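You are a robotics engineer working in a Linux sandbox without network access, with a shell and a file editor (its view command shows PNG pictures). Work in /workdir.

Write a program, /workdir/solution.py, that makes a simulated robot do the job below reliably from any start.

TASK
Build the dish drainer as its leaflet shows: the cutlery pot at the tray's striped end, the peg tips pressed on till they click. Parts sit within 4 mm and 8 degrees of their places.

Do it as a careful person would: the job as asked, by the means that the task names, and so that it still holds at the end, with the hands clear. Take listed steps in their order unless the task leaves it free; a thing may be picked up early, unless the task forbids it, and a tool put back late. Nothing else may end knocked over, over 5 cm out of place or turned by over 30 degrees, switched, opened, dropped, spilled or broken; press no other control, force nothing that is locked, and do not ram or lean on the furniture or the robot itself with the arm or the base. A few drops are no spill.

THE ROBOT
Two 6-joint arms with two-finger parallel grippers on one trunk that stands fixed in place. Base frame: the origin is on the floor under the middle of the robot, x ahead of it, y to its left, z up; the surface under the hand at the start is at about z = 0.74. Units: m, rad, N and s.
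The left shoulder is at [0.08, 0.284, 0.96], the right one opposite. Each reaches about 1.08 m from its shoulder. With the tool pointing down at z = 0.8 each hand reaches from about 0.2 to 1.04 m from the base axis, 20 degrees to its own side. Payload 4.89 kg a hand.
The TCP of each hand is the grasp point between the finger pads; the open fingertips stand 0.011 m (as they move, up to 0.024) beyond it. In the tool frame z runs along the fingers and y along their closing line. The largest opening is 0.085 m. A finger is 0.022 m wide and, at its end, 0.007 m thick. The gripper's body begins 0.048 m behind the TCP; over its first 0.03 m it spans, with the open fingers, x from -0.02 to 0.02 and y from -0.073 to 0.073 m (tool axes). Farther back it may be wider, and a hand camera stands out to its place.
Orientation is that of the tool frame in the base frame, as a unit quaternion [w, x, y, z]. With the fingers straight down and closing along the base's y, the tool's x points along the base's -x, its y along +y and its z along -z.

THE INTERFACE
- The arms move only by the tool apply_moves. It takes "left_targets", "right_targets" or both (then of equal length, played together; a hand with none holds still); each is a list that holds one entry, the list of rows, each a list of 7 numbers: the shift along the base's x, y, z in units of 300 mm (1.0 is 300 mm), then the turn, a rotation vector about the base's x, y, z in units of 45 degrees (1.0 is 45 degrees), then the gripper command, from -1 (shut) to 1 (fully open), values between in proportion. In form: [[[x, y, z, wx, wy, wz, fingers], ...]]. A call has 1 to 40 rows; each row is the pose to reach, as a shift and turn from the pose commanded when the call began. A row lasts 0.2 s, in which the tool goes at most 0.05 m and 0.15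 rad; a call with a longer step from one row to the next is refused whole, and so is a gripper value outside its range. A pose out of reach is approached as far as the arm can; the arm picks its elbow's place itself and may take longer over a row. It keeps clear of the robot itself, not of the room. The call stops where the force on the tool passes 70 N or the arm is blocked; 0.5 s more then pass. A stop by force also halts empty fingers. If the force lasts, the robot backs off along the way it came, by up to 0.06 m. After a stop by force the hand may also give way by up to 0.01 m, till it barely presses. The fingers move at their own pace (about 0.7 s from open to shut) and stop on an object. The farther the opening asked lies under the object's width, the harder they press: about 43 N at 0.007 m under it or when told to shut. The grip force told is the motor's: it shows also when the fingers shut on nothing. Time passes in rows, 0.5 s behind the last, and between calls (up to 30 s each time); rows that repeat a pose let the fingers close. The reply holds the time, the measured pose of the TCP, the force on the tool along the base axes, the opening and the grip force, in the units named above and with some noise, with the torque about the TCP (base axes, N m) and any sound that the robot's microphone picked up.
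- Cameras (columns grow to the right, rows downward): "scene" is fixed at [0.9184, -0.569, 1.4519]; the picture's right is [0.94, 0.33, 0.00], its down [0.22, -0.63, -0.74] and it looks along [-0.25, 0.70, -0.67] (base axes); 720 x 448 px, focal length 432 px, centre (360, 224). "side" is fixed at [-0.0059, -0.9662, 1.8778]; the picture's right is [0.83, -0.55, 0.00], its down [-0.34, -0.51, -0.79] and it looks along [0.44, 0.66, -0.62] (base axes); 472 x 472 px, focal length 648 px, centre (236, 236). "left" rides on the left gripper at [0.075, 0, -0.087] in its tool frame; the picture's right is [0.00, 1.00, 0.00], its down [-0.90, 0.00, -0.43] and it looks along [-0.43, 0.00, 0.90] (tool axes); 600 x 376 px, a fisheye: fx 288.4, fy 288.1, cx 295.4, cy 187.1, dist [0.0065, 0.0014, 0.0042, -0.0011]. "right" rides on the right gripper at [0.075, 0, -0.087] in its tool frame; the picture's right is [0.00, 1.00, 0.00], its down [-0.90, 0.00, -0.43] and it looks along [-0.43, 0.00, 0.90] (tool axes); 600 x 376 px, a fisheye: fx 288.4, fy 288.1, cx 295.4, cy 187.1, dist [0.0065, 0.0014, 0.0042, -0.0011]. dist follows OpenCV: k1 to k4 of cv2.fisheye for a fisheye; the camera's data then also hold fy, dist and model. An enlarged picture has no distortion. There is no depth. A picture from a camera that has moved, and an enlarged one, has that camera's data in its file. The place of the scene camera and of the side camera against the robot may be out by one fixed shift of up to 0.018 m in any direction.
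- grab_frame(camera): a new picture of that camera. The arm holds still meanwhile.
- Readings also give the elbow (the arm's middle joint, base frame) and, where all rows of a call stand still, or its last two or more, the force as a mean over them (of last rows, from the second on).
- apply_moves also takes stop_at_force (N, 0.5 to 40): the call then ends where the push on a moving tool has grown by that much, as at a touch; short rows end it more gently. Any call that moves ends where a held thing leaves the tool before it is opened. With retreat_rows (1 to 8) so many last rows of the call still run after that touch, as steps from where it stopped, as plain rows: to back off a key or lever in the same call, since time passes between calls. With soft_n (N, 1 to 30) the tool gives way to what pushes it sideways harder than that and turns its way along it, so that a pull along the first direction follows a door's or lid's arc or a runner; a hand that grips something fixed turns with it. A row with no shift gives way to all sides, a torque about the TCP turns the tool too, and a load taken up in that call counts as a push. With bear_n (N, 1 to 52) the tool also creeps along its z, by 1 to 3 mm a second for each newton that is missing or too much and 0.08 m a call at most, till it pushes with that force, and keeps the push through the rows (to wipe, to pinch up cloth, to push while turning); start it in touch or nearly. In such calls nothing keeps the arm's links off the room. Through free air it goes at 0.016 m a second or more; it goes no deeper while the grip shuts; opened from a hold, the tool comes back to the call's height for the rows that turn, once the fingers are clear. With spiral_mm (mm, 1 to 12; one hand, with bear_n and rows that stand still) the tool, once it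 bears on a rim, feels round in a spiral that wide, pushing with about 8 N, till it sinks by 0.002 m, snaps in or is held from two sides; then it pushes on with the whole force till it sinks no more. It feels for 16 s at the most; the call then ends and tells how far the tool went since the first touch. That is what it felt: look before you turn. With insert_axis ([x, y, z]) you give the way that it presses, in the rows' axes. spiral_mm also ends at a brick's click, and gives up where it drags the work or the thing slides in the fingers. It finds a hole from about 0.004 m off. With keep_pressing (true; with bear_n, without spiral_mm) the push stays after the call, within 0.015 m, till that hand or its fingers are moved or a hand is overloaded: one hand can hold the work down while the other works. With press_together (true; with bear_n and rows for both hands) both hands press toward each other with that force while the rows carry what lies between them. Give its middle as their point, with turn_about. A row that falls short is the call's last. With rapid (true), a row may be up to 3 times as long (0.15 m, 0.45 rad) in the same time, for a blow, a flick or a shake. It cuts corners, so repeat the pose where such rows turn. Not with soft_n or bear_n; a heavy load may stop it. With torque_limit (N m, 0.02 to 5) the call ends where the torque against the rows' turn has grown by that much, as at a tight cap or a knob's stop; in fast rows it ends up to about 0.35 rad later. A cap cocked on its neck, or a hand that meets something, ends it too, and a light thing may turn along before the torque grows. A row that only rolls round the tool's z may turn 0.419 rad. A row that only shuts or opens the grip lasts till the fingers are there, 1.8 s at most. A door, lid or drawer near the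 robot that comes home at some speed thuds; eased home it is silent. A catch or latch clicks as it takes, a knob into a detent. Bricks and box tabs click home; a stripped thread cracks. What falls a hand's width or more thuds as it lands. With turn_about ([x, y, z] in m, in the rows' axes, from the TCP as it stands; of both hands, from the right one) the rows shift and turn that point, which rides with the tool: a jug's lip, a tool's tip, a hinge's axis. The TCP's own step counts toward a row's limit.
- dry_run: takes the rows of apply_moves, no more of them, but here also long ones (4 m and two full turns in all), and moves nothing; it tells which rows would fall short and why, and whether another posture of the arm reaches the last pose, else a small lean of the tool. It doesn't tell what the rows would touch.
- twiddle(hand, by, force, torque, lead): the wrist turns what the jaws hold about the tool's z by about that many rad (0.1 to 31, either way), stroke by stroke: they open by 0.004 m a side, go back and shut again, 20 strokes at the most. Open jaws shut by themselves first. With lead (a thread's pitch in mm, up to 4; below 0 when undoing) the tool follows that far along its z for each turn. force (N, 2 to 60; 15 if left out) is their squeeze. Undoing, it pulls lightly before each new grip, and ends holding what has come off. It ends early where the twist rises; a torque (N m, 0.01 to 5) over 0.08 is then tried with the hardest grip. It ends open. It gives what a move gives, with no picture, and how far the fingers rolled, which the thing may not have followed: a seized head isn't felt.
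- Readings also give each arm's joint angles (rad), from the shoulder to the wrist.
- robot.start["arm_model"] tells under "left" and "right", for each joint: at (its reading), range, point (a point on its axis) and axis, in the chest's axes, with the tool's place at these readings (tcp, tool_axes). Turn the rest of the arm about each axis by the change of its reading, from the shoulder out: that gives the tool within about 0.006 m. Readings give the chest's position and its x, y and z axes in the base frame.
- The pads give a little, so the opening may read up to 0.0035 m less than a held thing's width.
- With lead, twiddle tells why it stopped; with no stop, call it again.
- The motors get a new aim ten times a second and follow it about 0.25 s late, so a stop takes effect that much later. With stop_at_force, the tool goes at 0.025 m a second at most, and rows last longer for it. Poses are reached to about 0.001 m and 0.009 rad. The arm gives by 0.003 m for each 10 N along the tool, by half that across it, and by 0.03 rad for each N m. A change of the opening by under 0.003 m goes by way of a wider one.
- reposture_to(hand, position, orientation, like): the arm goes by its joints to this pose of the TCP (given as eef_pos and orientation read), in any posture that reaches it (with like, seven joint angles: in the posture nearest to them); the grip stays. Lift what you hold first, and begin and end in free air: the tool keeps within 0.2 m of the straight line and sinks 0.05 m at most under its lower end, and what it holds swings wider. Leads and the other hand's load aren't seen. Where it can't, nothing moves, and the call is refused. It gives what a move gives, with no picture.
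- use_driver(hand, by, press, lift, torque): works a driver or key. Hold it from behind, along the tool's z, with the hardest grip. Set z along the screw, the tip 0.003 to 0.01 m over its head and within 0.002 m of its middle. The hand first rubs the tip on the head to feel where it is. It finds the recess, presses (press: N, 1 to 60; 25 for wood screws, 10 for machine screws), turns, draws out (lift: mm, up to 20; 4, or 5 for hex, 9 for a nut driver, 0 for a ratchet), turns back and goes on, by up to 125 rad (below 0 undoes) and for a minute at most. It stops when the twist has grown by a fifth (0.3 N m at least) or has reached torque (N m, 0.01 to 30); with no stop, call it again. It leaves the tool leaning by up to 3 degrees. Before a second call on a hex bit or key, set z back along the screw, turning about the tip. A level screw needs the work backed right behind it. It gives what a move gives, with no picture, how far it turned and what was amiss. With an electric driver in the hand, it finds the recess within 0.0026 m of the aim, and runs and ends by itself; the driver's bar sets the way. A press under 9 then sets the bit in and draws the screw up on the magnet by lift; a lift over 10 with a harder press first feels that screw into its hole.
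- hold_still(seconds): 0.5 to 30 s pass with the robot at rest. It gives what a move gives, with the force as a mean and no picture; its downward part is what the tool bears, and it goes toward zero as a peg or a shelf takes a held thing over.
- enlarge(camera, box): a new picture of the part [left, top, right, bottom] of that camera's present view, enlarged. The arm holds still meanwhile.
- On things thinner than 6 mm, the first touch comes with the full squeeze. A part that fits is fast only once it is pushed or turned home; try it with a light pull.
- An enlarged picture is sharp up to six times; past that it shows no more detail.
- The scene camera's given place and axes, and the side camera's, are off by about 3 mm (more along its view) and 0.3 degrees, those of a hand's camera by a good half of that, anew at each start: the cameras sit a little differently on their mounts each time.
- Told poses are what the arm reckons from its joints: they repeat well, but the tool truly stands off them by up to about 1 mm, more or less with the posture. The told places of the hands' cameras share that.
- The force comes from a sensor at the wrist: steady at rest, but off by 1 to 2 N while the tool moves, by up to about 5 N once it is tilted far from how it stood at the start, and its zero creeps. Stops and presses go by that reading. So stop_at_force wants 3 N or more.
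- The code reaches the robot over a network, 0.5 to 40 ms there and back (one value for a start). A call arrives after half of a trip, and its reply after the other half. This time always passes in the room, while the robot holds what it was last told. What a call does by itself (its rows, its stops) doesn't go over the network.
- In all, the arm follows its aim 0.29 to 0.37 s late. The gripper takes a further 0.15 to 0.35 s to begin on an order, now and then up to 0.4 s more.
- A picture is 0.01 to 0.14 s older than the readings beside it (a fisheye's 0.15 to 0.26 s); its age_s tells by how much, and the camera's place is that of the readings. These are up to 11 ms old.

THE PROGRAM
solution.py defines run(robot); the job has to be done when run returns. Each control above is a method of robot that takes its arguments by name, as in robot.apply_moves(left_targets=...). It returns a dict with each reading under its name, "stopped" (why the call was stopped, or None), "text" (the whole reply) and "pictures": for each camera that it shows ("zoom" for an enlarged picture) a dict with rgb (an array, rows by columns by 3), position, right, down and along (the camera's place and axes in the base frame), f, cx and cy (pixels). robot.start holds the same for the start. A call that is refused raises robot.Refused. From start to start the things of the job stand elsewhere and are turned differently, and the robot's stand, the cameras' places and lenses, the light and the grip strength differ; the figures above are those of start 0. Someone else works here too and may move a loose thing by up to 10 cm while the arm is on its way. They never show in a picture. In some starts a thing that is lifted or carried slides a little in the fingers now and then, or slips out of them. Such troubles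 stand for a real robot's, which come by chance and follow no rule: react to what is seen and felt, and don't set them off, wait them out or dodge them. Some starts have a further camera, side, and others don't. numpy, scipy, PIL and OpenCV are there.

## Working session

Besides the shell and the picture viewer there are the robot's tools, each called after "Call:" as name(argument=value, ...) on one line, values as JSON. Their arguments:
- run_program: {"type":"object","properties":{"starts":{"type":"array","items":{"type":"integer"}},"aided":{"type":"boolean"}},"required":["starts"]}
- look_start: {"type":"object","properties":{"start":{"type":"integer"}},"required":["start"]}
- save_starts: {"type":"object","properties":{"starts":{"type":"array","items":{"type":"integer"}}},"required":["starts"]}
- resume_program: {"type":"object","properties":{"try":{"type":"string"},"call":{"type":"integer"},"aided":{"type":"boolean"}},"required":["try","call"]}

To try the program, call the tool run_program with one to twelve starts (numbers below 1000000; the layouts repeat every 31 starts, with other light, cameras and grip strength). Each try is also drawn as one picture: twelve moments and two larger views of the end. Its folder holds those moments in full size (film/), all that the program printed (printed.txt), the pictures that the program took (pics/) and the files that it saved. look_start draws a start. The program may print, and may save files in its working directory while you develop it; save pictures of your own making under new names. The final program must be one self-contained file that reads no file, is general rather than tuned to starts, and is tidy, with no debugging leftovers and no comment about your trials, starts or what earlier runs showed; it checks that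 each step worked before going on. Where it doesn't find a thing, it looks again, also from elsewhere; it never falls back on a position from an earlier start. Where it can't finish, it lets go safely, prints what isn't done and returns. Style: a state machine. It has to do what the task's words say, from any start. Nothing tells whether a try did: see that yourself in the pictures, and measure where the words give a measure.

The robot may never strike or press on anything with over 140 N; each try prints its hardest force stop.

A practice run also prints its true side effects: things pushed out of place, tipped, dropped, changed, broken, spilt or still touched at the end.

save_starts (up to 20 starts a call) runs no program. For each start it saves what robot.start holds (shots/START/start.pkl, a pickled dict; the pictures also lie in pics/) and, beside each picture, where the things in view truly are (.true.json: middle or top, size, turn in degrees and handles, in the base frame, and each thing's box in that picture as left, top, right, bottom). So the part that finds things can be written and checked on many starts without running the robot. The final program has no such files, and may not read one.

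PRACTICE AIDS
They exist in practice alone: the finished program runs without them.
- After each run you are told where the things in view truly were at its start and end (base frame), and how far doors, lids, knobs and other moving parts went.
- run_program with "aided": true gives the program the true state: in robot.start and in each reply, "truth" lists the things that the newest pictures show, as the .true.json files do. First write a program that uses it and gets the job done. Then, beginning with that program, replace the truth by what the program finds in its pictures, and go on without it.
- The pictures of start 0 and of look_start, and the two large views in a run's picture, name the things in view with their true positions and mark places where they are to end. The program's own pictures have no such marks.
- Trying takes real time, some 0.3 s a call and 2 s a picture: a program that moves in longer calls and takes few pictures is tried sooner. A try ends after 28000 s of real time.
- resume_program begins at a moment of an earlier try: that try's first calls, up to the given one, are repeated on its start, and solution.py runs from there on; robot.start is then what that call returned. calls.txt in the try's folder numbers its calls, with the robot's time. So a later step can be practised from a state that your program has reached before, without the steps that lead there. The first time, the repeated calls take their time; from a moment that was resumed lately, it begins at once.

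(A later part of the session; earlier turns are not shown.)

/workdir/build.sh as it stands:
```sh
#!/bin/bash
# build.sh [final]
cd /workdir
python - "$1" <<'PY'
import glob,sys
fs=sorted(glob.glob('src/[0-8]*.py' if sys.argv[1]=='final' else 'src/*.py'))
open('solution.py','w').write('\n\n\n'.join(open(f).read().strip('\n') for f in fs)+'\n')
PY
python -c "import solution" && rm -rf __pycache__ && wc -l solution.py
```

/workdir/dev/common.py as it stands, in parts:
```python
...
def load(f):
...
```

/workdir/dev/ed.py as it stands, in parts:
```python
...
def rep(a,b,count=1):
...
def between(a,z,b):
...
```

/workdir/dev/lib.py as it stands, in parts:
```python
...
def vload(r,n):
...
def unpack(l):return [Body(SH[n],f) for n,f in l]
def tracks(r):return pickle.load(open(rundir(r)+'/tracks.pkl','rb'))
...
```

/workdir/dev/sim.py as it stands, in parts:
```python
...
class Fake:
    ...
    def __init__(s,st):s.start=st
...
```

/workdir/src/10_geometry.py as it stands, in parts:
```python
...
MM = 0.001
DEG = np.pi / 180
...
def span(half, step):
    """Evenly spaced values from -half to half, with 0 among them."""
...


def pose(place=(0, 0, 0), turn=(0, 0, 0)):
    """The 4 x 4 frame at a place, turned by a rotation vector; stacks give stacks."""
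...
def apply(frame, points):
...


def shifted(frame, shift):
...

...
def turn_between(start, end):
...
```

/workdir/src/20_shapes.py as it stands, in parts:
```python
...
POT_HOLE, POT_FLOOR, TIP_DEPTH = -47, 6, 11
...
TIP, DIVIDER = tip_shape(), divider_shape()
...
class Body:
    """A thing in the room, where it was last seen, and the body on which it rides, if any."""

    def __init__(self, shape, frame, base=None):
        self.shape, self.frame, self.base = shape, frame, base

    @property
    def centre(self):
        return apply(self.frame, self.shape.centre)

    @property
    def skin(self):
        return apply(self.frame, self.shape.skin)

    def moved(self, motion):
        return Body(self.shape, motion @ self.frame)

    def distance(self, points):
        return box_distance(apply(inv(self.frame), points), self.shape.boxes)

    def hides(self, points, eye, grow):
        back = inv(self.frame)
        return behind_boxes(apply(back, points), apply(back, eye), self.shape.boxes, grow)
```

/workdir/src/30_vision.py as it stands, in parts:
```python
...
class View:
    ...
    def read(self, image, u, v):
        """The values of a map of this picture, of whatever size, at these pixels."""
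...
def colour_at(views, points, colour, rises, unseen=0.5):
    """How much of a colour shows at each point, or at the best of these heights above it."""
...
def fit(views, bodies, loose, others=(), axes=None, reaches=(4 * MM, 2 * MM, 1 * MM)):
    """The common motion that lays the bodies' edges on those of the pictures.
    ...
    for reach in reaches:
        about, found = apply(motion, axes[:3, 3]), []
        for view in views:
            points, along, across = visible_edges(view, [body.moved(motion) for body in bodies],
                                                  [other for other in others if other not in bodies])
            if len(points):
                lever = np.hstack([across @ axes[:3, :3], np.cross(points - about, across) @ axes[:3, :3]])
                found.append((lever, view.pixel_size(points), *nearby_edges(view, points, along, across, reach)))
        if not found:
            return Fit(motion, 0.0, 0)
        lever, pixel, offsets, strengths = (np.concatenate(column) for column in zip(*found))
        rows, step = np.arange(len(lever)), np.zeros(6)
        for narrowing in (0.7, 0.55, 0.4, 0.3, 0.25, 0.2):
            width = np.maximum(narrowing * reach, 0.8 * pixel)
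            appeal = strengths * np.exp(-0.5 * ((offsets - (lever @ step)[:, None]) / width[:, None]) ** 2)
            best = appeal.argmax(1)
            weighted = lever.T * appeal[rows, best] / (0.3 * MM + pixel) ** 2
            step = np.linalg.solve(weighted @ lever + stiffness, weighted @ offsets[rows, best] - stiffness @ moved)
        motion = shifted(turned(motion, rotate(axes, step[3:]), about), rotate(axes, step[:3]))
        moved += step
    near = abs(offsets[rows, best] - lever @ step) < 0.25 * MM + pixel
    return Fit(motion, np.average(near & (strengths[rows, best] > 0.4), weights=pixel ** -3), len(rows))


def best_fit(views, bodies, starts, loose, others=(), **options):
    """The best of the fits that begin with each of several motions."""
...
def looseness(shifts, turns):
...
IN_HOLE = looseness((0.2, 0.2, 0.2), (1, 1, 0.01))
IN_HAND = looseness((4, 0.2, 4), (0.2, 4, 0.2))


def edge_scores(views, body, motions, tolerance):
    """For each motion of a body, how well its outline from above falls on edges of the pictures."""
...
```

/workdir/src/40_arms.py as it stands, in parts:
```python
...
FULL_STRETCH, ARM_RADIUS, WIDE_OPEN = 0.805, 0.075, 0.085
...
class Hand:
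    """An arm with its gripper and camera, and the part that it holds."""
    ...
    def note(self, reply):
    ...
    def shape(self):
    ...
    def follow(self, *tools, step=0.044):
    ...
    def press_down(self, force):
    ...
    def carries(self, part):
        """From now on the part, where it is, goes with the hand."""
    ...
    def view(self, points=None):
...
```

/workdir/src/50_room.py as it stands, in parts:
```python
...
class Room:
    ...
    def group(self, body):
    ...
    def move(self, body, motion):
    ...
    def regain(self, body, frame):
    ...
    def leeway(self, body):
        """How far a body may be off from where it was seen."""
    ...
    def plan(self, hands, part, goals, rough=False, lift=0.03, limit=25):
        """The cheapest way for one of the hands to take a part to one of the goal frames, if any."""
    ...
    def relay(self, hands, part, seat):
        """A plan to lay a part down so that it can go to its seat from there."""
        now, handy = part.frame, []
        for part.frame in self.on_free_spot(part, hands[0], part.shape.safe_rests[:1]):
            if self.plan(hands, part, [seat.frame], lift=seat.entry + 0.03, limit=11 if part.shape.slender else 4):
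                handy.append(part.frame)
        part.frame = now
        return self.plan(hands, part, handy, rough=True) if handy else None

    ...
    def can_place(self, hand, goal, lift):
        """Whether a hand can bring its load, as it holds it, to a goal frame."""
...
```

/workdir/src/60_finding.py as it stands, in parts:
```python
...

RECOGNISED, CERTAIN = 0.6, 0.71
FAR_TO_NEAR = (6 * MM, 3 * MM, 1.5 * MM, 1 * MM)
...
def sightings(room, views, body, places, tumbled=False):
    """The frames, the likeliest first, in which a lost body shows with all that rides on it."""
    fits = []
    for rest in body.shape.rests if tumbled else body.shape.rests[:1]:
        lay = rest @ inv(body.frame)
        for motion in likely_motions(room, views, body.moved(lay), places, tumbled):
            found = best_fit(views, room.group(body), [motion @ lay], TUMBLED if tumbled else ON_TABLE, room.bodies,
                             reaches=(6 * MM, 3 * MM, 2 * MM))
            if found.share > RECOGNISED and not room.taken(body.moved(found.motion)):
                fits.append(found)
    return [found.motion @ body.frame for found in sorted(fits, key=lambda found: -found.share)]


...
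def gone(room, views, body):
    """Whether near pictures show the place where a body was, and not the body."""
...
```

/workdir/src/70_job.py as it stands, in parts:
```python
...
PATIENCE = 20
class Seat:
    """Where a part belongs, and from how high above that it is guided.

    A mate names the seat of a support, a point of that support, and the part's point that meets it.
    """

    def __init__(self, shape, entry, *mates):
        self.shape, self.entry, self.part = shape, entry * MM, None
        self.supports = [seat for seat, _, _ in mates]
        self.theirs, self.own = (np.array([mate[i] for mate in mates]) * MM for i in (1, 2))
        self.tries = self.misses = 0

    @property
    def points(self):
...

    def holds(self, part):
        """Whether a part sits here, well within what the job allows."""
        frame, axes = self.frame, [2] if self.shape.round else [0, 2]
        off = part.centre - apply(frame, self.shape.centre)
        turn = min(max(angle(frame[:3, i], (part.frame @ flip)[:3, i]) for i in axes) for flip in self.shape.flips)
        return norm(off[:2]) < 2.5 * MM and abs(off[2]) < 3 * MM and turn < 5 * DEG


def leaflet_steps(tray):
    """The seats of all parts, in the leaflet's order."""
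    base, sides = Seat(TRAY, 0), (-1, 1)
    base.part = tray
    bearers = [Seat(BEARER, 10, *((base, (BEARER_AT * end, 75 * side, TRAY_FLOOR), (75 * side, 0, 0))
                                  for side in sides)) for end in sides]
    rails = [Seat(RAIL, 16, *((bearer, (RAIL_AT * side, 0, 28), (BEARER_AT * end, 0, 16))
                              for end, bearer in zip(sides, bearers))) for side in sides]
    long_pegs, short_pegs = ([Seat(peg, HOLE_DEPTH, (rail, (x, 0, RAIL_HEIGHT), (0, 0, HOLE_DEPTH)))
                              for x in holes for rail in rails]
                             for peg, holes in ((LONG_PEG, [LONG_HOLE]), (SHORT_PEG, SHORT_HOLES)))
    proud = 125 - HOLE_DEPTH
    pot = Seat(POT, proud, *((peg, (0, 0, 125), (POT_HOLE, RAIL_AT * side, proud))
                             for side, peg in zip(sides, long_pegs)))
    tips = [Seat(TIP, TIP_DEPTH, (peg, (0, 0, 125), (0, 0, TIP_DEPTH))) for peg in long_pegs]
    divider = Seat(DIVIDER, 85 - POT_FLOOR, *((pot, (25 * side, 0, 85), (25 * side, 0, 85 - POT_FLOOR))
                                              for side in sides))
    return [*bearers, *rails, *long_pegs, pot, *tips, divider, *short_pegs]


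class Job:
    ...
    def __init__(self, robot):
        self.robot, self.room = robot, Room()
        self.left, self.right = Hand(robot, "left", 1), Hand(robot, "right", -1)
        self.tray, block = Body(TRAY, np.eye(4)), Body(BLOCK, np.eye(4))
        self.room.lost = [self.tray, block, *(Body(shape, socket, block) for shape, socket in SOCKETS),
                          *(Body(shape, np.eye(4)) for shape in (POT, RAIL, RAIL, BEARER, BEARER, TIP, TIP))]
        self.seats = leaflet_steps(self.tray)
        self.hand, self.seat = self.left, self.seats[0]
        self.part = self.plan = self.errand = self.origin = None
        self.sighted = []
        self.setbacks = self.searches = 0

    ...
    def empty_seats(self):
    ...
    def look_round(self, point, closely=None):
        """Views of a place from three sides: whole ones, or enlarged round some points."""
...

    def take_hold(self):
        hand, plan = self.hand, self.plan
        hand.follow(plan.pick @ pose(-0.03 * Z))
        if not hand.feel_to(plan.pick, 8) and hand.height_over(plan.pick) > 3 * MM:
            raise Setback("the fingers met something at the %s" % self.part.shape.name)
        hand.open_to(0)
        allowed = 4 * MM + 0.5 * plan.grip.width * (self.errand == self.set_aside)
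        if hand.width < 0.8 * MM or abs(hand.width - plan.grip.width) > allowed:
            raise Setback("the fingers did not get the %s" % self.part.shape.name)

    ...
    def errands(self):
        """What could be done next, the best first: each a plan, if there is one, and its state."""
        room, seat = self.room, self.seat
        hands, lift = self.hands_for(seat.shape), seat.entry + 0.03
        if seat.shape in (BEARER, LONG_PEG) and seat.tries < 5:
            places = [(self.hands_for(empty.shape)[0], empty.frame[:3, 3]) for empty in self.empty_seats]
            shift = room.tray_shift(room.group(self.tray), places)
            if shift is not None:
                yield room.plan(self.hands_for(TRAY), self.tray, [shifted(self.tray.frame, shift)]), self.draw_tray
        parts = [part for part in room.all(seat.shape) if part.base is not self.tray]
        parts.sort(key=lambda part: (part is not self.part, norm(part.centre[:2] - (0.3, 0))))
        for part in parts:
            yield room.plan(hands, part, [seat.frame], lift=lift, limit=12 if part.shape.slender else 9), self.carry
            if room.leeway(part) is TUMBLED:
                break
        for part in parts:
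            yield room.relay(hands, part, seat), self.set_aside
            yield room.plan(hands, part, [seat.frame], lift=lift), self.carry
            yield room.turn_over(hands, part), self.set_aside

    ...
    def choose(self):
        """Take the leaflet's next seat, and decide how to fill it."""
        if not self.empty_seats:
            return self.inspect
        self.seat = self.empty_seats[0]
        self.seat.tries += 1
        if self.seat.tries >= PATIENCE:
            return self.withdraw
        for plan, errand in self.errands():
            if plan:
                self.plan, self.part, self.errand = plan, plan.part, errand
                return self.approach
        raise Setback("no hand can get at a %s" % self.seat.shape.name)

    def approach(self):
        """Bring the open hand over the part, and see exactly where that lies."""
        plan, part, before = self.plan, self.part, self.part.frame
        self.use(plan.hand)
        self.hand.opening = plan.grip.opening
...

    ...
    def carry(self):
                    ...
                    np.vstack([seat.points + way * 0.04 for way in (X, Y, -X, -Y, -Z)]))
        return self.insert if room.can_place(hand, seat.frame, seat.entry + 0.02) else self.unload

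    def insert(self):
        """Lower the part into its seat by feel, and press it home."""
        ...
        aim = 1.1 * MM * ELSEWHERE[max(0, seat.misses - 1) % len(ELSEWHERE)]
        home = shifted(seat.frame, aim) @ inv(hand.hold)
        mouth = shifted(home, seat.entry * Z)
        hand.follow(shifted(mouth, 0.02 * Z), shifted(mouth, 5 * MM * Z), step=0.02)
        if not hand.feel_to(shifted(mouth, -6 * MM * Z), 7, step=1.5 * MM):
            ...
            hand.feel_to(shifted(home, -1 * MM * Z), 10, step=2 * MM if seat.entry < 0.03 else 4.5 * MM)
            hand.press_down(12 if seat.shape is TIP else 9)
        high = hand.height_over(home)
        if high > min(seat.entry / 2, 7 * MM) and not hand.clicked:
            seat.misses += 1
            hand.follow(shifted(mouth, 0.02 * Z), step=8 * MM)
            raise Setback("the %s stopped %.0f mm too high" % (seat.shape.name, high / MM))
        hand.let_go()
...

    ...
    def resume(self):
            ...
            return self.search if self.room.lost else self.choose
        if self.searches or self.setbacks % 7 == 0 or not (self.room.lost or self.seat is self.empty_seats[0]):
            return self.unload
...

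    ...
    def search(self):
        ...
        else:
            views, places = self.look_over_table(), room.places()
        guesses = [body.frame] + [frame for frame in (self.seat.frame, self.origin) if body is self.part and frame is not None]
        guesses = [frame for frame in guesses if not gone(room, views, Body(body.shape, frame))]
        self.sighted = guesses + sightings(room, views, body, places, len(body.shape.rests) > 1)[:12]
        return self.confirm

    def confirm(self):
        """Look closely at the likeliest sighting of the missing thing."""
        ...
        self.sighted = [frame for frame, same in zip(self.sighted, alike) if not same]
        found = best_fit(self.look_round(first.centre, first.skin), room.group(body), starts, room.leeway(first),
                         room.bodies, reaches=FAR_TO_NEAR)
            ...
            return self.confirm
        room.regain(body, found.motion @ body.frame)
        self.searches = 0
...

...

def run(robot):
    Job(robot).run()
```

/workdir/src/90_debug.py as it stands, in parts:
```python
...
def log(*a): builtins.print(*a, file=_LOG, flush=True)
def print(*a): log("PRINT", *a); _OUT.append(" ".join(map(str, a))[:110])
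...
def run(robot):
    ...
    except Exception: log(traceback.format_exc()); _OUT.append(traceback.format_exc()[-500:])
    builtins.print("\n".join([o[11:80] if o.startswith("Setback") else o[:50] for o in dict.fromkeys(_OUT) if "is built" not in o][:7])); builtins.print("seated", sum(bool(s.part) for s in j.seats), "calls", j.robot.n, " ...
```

```bash
cd /workdir && cat dev/drops.py dev/sim.py dev/ed.py; cp -r src /tmp/src_010; mkdir -p dev/bak && cp -r src dev/bak/src_010
```

```text
# offline: planning coverage for parts that have fallen.  drops.py SEAT_INDEX N [seed]
import sys,time;sys.path.insert(0,'/workdir/dev')
from lib import *
from sim import Fake,W
def setup(s,k):
    st=pickle.load(open(f'shots/{s}/start.pkl','rb'));j=Job(Fake(st));R=j.room;B=true_bodies(truth(s));R.lost=[]
    blk=[b for b in B if b.shape is BLOCK][0]
    for b in B:
        if b.shape is TRAY:j.tray.frame=b.frame;b=j.tray
        if b.shape in(SHORT_PEG,LONG_PEG,DIVIDER):b.base=blk
        R.bodies.append(b)
    tip=R.all(TIP)[0];R.bodies.append(Body(TIP,shifted(tip.frame,(-0.05,-0.05,0))))
    R.wall,R.front,L=W[s]
    if s in(1,13):R.front={1:0.22,13:0.3}[s]
    if s in(1,6,20,23,28):L=pose((R.front+0.62,0.1,0.74))
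    if s==8:R.front=0.33
    R.bodies.append(Body(LEAFLET,L))
    for h in(j.left,j.right):h.tool=downward(PARKING*(1,h.side,1))
    for i,seat in enumerate(j.seats[:k+1]):
        if i in(0,4):
            sh=R.tray_shift(R.group(j.tray),[(j.hands_for(e.shape)[0],e.frame[:3,3]) for e in j.empty_seats])
            if sh is not None:R.move(j.tray,pose(sh))
        p=min((p for p in R.all(seat.shape) if p.base is not j.tray),key=lambda p:norm(p.centre[:2]-(0.3,0)))
        if i<k:p.frame=seat.frame;p.base=j.tray;seat.part=p
    j.seat=seat;j.part=p;seat.tries=5
    return j
def drop(j,rng):
    R=j.room;p=j.part;R.bodies.remove(p);a=p.centre;b=j.seat.frame[:3,3]
    while 1:
        at=a+rng.random()**1.5*(b-a)+rng.normal(size=3)*0.035;at[2]=R.level;ri=rng.integers(int(p.shape.slender),len(p.shape.rests))
        body=Body(p.shape,p.shape.set_down(p.shape.rests[ri]));m=settled(R.relief(),body,pose(at,rng.random()*2*np.pi*Z)[None])[0];n=body.moved(m)
        if n.skin[:,2].min()<R.level+0.05 and n.skin[:,1].max()<R.wall and not R.taken(n) and (m[2,2]>0.999 or p.shape not in(TIP,POT)):break
    p.frame=n.frame;p.base=None;R.bodies.append(p)
    return 'rest%d z%.0f tilt%.0f%s'%(ri,(n.skin[:,2].min()-R.level)/MM,angle(m[:3,2],Z)/DEG,' intray' if (abs(apply(inv(j.tray.frame),n.centre)[:2])<(.15,.095)).all() else '')
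def play(j):
    R=j.room;o=[];part=j.part;seat=j.seat
    for it in range(6):
        try:r=j.choose()
        except Setback as e:r=None
        if r!=j.approach or j.part is not part:return False,o+['NOPLAN']
        p=j.plan;o.append('%s:%s c%.0f'%(j.errand.__name__[:5],p.hand.name[0],p.cost))
        if j.errand==j.carry:return True,o
        part.frame=part.shape.fallen(p.goal) if j.errand==j.set_aside else p.goal
    return False,o+['LOOP']
if __name__=='__main__':
  for k in eval(sys.argv[1]):
    good=0;N=int(sys.argv[2]);t0=time.time()
    for n in range(N):
        rng=np.random.default_rng(1000*k+n);s=int(rng.integers(31));j=setup(s,k);d=drop(j,rng);ok,o=play(j);good+=ok
        if not ok or len(sys.argv)>3:print(' ',k,n,'L%d'%s,d,*o,flush=True)
    print(j.part.shape.name,good,'/',N,'%.0fs'%(time.time()-t0),flush=True)
# offline planning check on true layouts (no robot, no pictures)
import sys,time;sys.path.insert(0,'/workdir/dev')
from lib import *
W=pickle.load(open('dev/walls.pkl','rb'))
class Fake:
    Refused=KeyError
    def __init__(s,st):s.start=st
    def grab_frame(s,camera):return s.start
def sim(s,perturb=None):
    st=pickle.load(open(f'shots/{s}/start.pkl','rb'));j=Job(Fake(st));R=j.room;B=true_bodies(truth(s));R.lost=[]
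    blk=[b for b in B if b.shape is BLOCK][0]
    for b in B:
        if b.shape is TRAY:j.tray.frame=b.frame;b=j.tray
        if b.shape in(SHORT_PEG,LONG_PEG,DIVIDER):b.base=blk
        R.bodies.append(b)
    tip=R.all(TIP)[0];R.bodies.append(Body(TIP,shifted(tip.frame,(-0.05,-0.05,0))))
    R.wall,R.front,L=W[s]
    if s in(1,13):R.front={1:0.22,13:0.3}[s]
    if s in(1,6,20,23,28):L=pose((R.front+0.62,0.1,0.74))
    if s==8:R.front=0.33
    R.bodies.append(Body(LEAFLET,L));o=[];t0=time.time()
    if perturb:perturb(R)
    def go(h,g):
        w=R.route(h,g);P=h.posture(np.array(w))
        if (P.stretch>0.812).any() or (abs(P.roll)>3.0).any():o.append('!reach')
        h.tool=g
        if h.load:h.load.frame=g@h.hold
    for h in(j.left,j.right):h.tool=downward(PARKING*(1,h.side,1))
    try:
      for it in range(30):
        if j.choose()!=j.approach:break
        p=j.plan;h=p.hand;part=j.part;tilt=angle(p.pick[:3,2],-Z)/DEG
        if part is j.tray:o.append('tray%s'%((p.goal-part.frame)[:2,3]*100).round())
        elif tilt>1 or (j.errand==j.set_aside) or p.cost>1.4:o.append('%s%s:%s%.0f°c%.0f'%('RELAY ' if (j.errand==j.set_aside) else '',part.shape.name[:4],h.name[0],tilt,p.cost))
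        h.opening=h.width=p.grip.opening;go(h,p.pick@pose(-STANDOFF*Z));hold=p.hold
        if part is not j.tray:
            part.base=None;h.load,h.hold=part,hold;h.opening=0;h.width=p.grip.width;h.tool=shifted(p.pick,0.03*Z);go(h,shifted(p.goal,((0 if (j.errand==j.set_aside) else j.seat.entry)+0.025)*Z)@inv(hold));h.load=None
            if not (j.errand==j.set_aside):j.seat.part=part;part.base=j.tray
        R.move(part,(part.shape.fallen(p.goal) if j.errand==j.set_aside else p.goal)@inv(part.frame));h.tool=p.goal@inv(hold)@pose(-STANDOFF*Z)
    except Setback as e:o.append('FAIL %s (%s)'%(e,j.part.shape.name))
    print(s,sum(bool(x.part) for x in j.seats),*o,'%.0fs'%(time.time()-t0),flush=True)
if __name__=='__main__':
    for s in eval(sys.argv[1]):sim(s)
# transactional edit helpers: nothing is written unless the whole script passes
import glob,atexit,sys
F={f:open(f).read() for f in sorted(glob.glob('/workdir/src/*.py'))};_bad=[]
_h=sys.excepthook
def _hook(*a):_bad.append(1);print('EDIT FAILED (nothing written):',str(a[1])[:300])
sys.excepthook=_hook
atexit.register(lambda:_bad or [open(f,'w').write(t) for f,t in F.items()])
def _hits(a):
    h=[f for f in F if a in F[f]];m=[f for f in h if 'debug' not in f];return m or h
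def rep(a,b,count=1):
    hits=_hits(a);n=sum(F[f].count(a) for f in hits)
    assert n>=1 and (count==0 or n==count),(n,a)
    for f in hits:F[f]=F[f].replace(a,b)
def between(a,z,b):
    hits=_hits(a);assert len(hits)==1,(hits,a)
    t=F[hits[0]];assert t.count(a)==1,a;i=t.index(a);assert not z or z in t[i+len(a):],('end',z);j=t.index(z,i+len(a)) if z else len(t);F[hits[0]]=t[:i]+b+t[j:]
```

```bash
cd /workdir && export OMP_NUM_THREADS=1 && cat > /tmp/a.py <<'E'
import sys,re;sys.path.insert(0,'/workdir/dev')
from lib import *
for d in sorted(glob.glob('runs/009_*')+glob.glob('runs/010_*')):
    r=d[5:];ids=[int(i) for i in re.findall(r'confirm#(\d+)',open(d+'/log.txt').read())]
    if not ids:continue
    T=tracks(r);o=[]
    for i in ids:
        t=T[i]
        if t[5][1]<0.42:continue
        V=[vload(r,n) for n in t[0]];B=[b.moved(t[5][0]) for b in unpack(t[1])];O=unpack(t[2])
        fs=[fit([v],B,looseness((.5,.5,.5),(.01,.01,.01)),O,reaches=(1.5*MM,1*MM)) for v in V]
        col=colour_at(V,apply(B[0].frame,B[0].shape.coloured),B[0].shape.colour,[0]).mean()
        o.append('%s#%d %.2f>%.2f c%.2f'%(B[0].shape.name[:4],i,t[5][1],np.average([f.share for f in fs],weights=[f.seen+1e-6 for f in fs]),col))
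    print(r,'; '.join(o[:14]))
E
python /tmp/a.py
```

```text
009_start13 rail#20 0.82>0.86 c1.00
009_start25 rail#16 1.00>0.99 c1.00; rail#19 0.94>0.95 c1.00
009_start3 pot#50 0.92>0.95 c1.00; long#58 0.69>0.68 c0.16; long#60 0.52>0.48 c0.20; long#62 0.51>0.51 c0.12; long#63 0.50>0.55 c0.09; long#64 0.62>0.60 c0.09; long#66 0.48>0.49 c0.19; long#68 0.61>0.61 c0.15; long#70 0.74>0.75 c0.03; long#72 0.47>0.54 c0.11; long#74 0.50>0.51 c0.15; long#75 0.53>0.63 c0.18; long#76 0.48>0.48 c0.18; long#77 0.42>0.25 c0.03
009_start8 pot#42 0.99>1.00 c0.97
010_start13 rail#20 0.92>0.94 c1.00
010_start18 rail#14 0.99>0.99 c1.00
010_start19 bear#5 0.98>0.98 c0.99; rail#25 1.00>1.00 c1.00; divi#69 0.97>0.96 c0.67
010_start22 rail#14 0.97>0.96 c1.00
010_start24 tray#2 1.00>1.00 c1.00
010_start25 pot#45 0.97>0.98 c1.00; pot#51 0.95>0.96 c0.95; tip#60 0.97>0.97 c1.00
010_start26 tip#54 0.48>0.39 c0.00; tip#59 0.68>0.93 c1.00; tip#60 0.44>0.45 c0.00; tip#62 0.58>0.59 c0.70; tip#63 0.48>0.48 c0.75; tip#69 0.86>0.96 c1.00
```

```bash
cd /workdir && export OMP_NUM_THREADS=1 && cat > /tmp/e.py <<'E'
import sys;sys.path.insert(0,'/workdir/dev')
from ed import *
rep('''RECOGNISED, CERTAIN = 0.6, 0.71''','''RECOGNISED, CERTAIN = 0.6, 0.88''')
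rep('''    return [found.motion @ body.frame for found in sorted(fits, key=lambda found: -found.share)]
''','''    return [found.motion @ body.frame for found in sorted(fits, key=lambda found: 8 / found.seen - found.share)]


def beyond_doubt(views, bodies, motion, others):
    """Whether edges and colour show the bodies after a motion, granting each view a small error."""
    others = [other for other in others if other not in bodies]
    bodies = [body.moved(motion) for body in bodies]
    fits = [fit([view], bodies, BETWEEN_VIEWS, others, reaches=(1.5 * MM, 1 * MM)) for view in views]
    share = sum(found.share * found.seen for found in fits) / (sum(found.seen for found in fits) + 5)
    colour = colour_at(views, apply(bodies[0].frame, bodies[0].shape.coloured), bodies[0].shape.colour, [0])
    return share + 0.25 * colour.mean() > CERTAIN
''')
rep('''IN_HAND = looseness((4, 0.2, 4), (0.2, 4, 0.2))
''','''IN_HAND = looseness((4, 0.2, 4), (0.2, 4, 0.2))
SWUNG = looseness((4, 1, 4), (3, 4, 0.5))
BETWEEN_VIEWS = looseness((0.5, 0.5, 0.5), (0.01, 0.01, 0.01))
''')
between('''        if not found:
            swings =''','''    def take_hold''','''        if not found:
            turns = [*np.outer(span(90 * DEG, 5 * DEG), Y), *np.outer(span(30 * DEG, 6 * DEG), X)]
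            starts = [pads @ pose(slide * Z, turn) @ inv(pads) for slide in (-7 * MM, 0, 7 * MM, 14 * MM) for turn in turns]
            views.append(hand.view())
            found = best_fit(views, [part], starts, SWUNG, room.bodies, axes=pads, reaches=FAR_TO_NEAR)
            if not beyond_doubt(views, [part], found.motion, room.bodies):
                return False
        room.move(part, found.motion)
        hand.carries(part)
        return True

''')
between('''        found = best_fit(self.look_round(first.centre''','''        room.regain(body, found.motion''','''        views, group = self.look_round(first.centre, first.skin), room.group(body)
        found = best_fit(views, group, starts, room.leeway(first), room.bodies, reaches=FAR_TO_NEAR)
        if not beyond_doubt(views, group, found.motion, room.bodies):
            return self.confirm
''')
between('''        guesses = [body.frame] +''','''        return self.confirm

    def confirm''','''        guesses = [body.frame] + ([self.seat.frame, self.origin] if body is self.part and self.origin is not None else [])
        guesses = [frame for frame in guesses if not gone(room, views, Body(body.shape, frame))]
        seen = sightings(room, views, body, places, len(body.shape.rests) > 1)
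        self.sighted = seen[:1] + guesses + seen[1:12]
''')
rep('''                self.plan, self.part, self.errand = plan, plan.part, errand
''','''                self.plan, self.part, self.errand, self.origin = plan, plan.part, errand, None
''')
between('''        home = shifted(seat.frame, aim) @ inv(hand.hold)''','''        hand.follow(shifted(mouth, 0.02 * Z), shifted''','''        mouth, home = (shifted(seat.frame, aim + height * Z) @ inv(hand.hold) for height in (seat.entry, self.release))
''')
rep('''        if high > min(seat.entry / 2, 7 * MM) and not hand.clicked:
''','''        if not (-5 * MM < high < min(seat.entry / 2, 7 * MM) or hand.clicked):
''')
rep('''"the %s stopped %.0f mm too high" % (seat.shape.name, high / MM)''','''"the %s stopped %+.0f mm from its seat" % (seat.shape.name, high / MM)''')
rep('''        return self.insert if room.can_place(hand, seat.frame, seat.entry + 0.02) else self.unload
''','''        for self.release in seat.releases:
            if room.can_place(hand, shifted(seat.frame, self.release * Z), seat.entry - self.release + 0.02):
                return self.insert
        return self.unload
''')
rep('''        self.part = self.plan = self.errand = self.origin = None''','''        self.part = self.plan = self.errand = self.origin = self.release = None''')
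rep('''        self.tries = self.misses = 0
''','''        self.releases = np.array([0, 12, 24] if shape is DIVIDER else [0]) * MM
        self.tries = self.misses = 0
''')
rep('''    A mate names the seat of a support, a point of that support, and the part's point that meets it.
''','''    A mate names the seat of a support, a point of that support, and the part's point that meets it.
    The releases are the heights from which the part slides home by itself.
''')
rep('''        for part in parts:
            yield room.relay(hands, part, seat), self.set_aside
            yield room.plan(hands, part, [seat.frame], lift=lift), self.carry
''','''        for part in parts:
            if seat.shape is not DIVIDER:
                yield room.relay(hands, part, seat), self.set_aside
            for height in seat.releases[::-1]:
                yield room.plan(hands, part, [shifted(seat.frame, height * Z)], lift=lift - height), self.carry
''')
E
python /tmp/e.py && python dev/drops.py "[9]" 16 v
```

```text
  9 0 L20 rest1 z-1 tilt19 carry:r c12
  9 1 L7 rest1 z32 tilt42 carry:r c9
  9 2 L16 rest1 z22 tilt0 NOPLAN
  9 3 L30 rest1 z-1 tilt25 carry:r c12
  9 4 L24 rest1 z-2 tilt19 set_a:r c4 carry:r c10
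  9 5 L19 rest1 z0 tilt0 set_a:r c4 carry:l c13
  9 6 L11 rest1 z22 tilt0 NOPLAN
  9 7 L26 rest1 z-3 tilt33 set_a:r c6 carry:r c11
  9 8 L4 rest1 z38 tilt42 carry:r c9
  9 9 L25 rest1 z9 tilt26 NOPLAN
  9 10 L6 rest1 z22 tilt0 NOPLAN
  9 11 L14 rest1 z22 tilt0 NOPLAN
  9 12 L3 rest1 z-1 tilt25 carry:r c7
  9 13 L8 rest1 z13 tilt0 intray NOPLAN
  9 14 L5 rest1 z-1 tilt25 carry:r c8
  9 15 L10 rest1 z22 tilt0 NOPLAN
divider 9 / 16 19s
```

```bash
cd /workdir && export OMP_NUM_THREADS=1 && cat > /tmp/e.py <<'E'
import sys;sys.path.insert(0,'/workdir/dev')
from ed import *
rep('''        self.releases = np.array([0, 12, 24] if shape is DIVIDER else [0]) * MM
''','''        self.before = self.supports + list(after)
        self.releases = np.array(releases) * MM
''')
rep("def __init__(self, shape, entry, *mates):","def __init__(self, shape, entry, *mates, after=(), releases=(0,)):")
rep('''(0, 0, TIP_DEPTH))) for peg in long_pegs]''','''(0, 0, TIP_DEPTH)), after=[pot]) for peg in long_pegs]''')
rep('''                                              for side in sides))
    return''','''                                              for side in sides), releases=(0, 12, 24))
    return''')
rep('''    def holds(self, part):''','''    @property
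    def goals(self):
        return shifted(self.frame, np.outer(self.releases, Z))

    def holds(self, part):''')
rep('''            yield room.plan(hands, part, [seat.frame], lift=lift, limit=12''','''            yield room.plan(hands, part, seat.goals, lift=lift, limit=12''')
between('''            if seat.shape is not DIVIDER:''','''            yield room.turn_over''','''            yield room.relay(hands, part, seat), self.set_aside
            yield room.plan(hands, part, seat.goals, lift=lift), self.carry
''')
rep('''self.plan(hands, part, [seat.frame], lift=seat.entry + 0.03''','''self.plan(hands, part, seat.goals, lift=seat.entry + 0.03''')
rep('''            hand.press_down(12 if seat.shape is TIP else 9)
''','''            if not self.release:
                hand.press_down(12 if seat.shape is TIP else 9)
''')
between('''        """Take the leaflet's next seat, and decide''','''    def approach''','''        """Decide how to fill the leaflet's next seat. Only a part that is out of reach is put off."""
        if not self.empty_seats:
            return self.inspect
        for self.seat in self.ready_seats:
            self.seat.tries += 1
            for plan, errand in self.errands():
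                if plan:
                    self.plan, self.part, self.errand, self.origin = plan, plan.part, errand, None
                    return self.approach
            print("No hand can get at a %s." % self.seat.shape.name)
        return self.withdraw

''')
rep('''    @property
    def top_seats(self):''','''    @property
    def ready_seats(self):
        empty = self.empty_seats
        return [seat for seat in empty if seat.tries < PATIENCE and not any(other in empty for other in seat.before)]

    @property
    def top_seats(self):''')
rep('''not (self.room.lost or self.seat is self.empty_seats[0])''','''not (self.room.lost or self.seat in self.ready_seats)''')
# forced drops, debug only
rep('''def run(robot):
    t = time.time()''','''FORCE = {}
_play = Hand.play; _D = {}; _rng = []
def _forced(self, tools, **k):
    n = self.load.shape.name if self.load else None
    if n in FORCE and not k:
        if not _rng: _rng.append(np.random.default_rng(int(abs(sum(self.robot.start["left_eef_pos"])) * 1e5) + int(self.lens["rgb"].mean() * 1000)))
        if n not in _D: _D[n] = int(_rng[0].integers(5, 30)) if _rng[0].random() < FORCE[n] else 10 ** 9
        if _D[n] < len(tools):
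            i = _D[n]; _D[n] = 10 ** 9; w = 2 * min(self.width + 0.012, 0.085) / WIDE_OPEN - 1; tools = [*tools[:i + 3], *[tools[min(i + 2, len(tools) - 1)]] * 2]
            rows = [np.r_[(t - self.tool)[:3, 3] / 0.3, turn_between(self.tool, t) / (45 * DEG), -1 if a < i else w].tolist() for a, t in enumerate(tools)]
            self.note(self.robot.apply_moves(**{self.name + "_targets": [rows]})); print("FORCED", n, i)
            return _play(self, [self.tool] * 5)
        _D[n] -= len(tools) - 3
    return _play(self, tools, **k)
Hand.play = _forced
def run(robot):
    t = time.time()''')
rep('''if "is built" not in o][:7]))''','''if "is built" not in o and "slipped" not in o][:7]))''')
E
python /tmp/e.py && python dev/drops.py "[9]" 8 v && python dev/sim.py "range(0,31,6)"
```

```text
  9 0 L20 rest1 z-1 tilt19 set_a:r c5 carry:r c11
  9 1 L7 rest1 z32 tilt42 carry:r c6
No hand can get at a divider.
  9 2 L16 rest1 z22 tilt0 NOPLAN
  9 3 L30 rest1 z-1 tilt25 carry:r c7
  9 4 L24 rest1 z-2 tilt19 set_a:r c4 carry:r c10
  9 5 L19 rest1 z0 tilt0 set_a:r c4 carry:r c10
No hand can get at a divider.
  9 6 L11 rest1 z22 tilt0 NOPLAN
  9 7 L26 rest1 z-3 tilt33 set_a:r c6 carry:r c11
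divider 6 / 8 34s
0 16 tray[-22.  -3.] bear:l30°c6 RELAY rail:l0°c0 RELAY rail:l0°c0 divi:r10°c2 6s
6 16 bear:l0°c2 bear:l30°c7 8s
12 16 tray[-16.  -8.] bear:l20°c5 6s
18 16 tray[-18.   0.] bear:l10°c2 RELAY rail:l0°c0 divi:r10°c2 6s
24 16 tray[-6. -7.] bear:l30°c7 6s
30 16 tray[-6. -5.] bear:l20°c5 tray[-12.   0.] 7s
```

```bash
cd /workdir && sed -i 's/^FORCE = .*/FORCE = {"pot": 0.6, "divider": 1, "tip": 0.6, "bearer": 0.35, "rail": 0.35}/' src/90_debug.py && ./build.sh
```

```text
1843 solution.py
```

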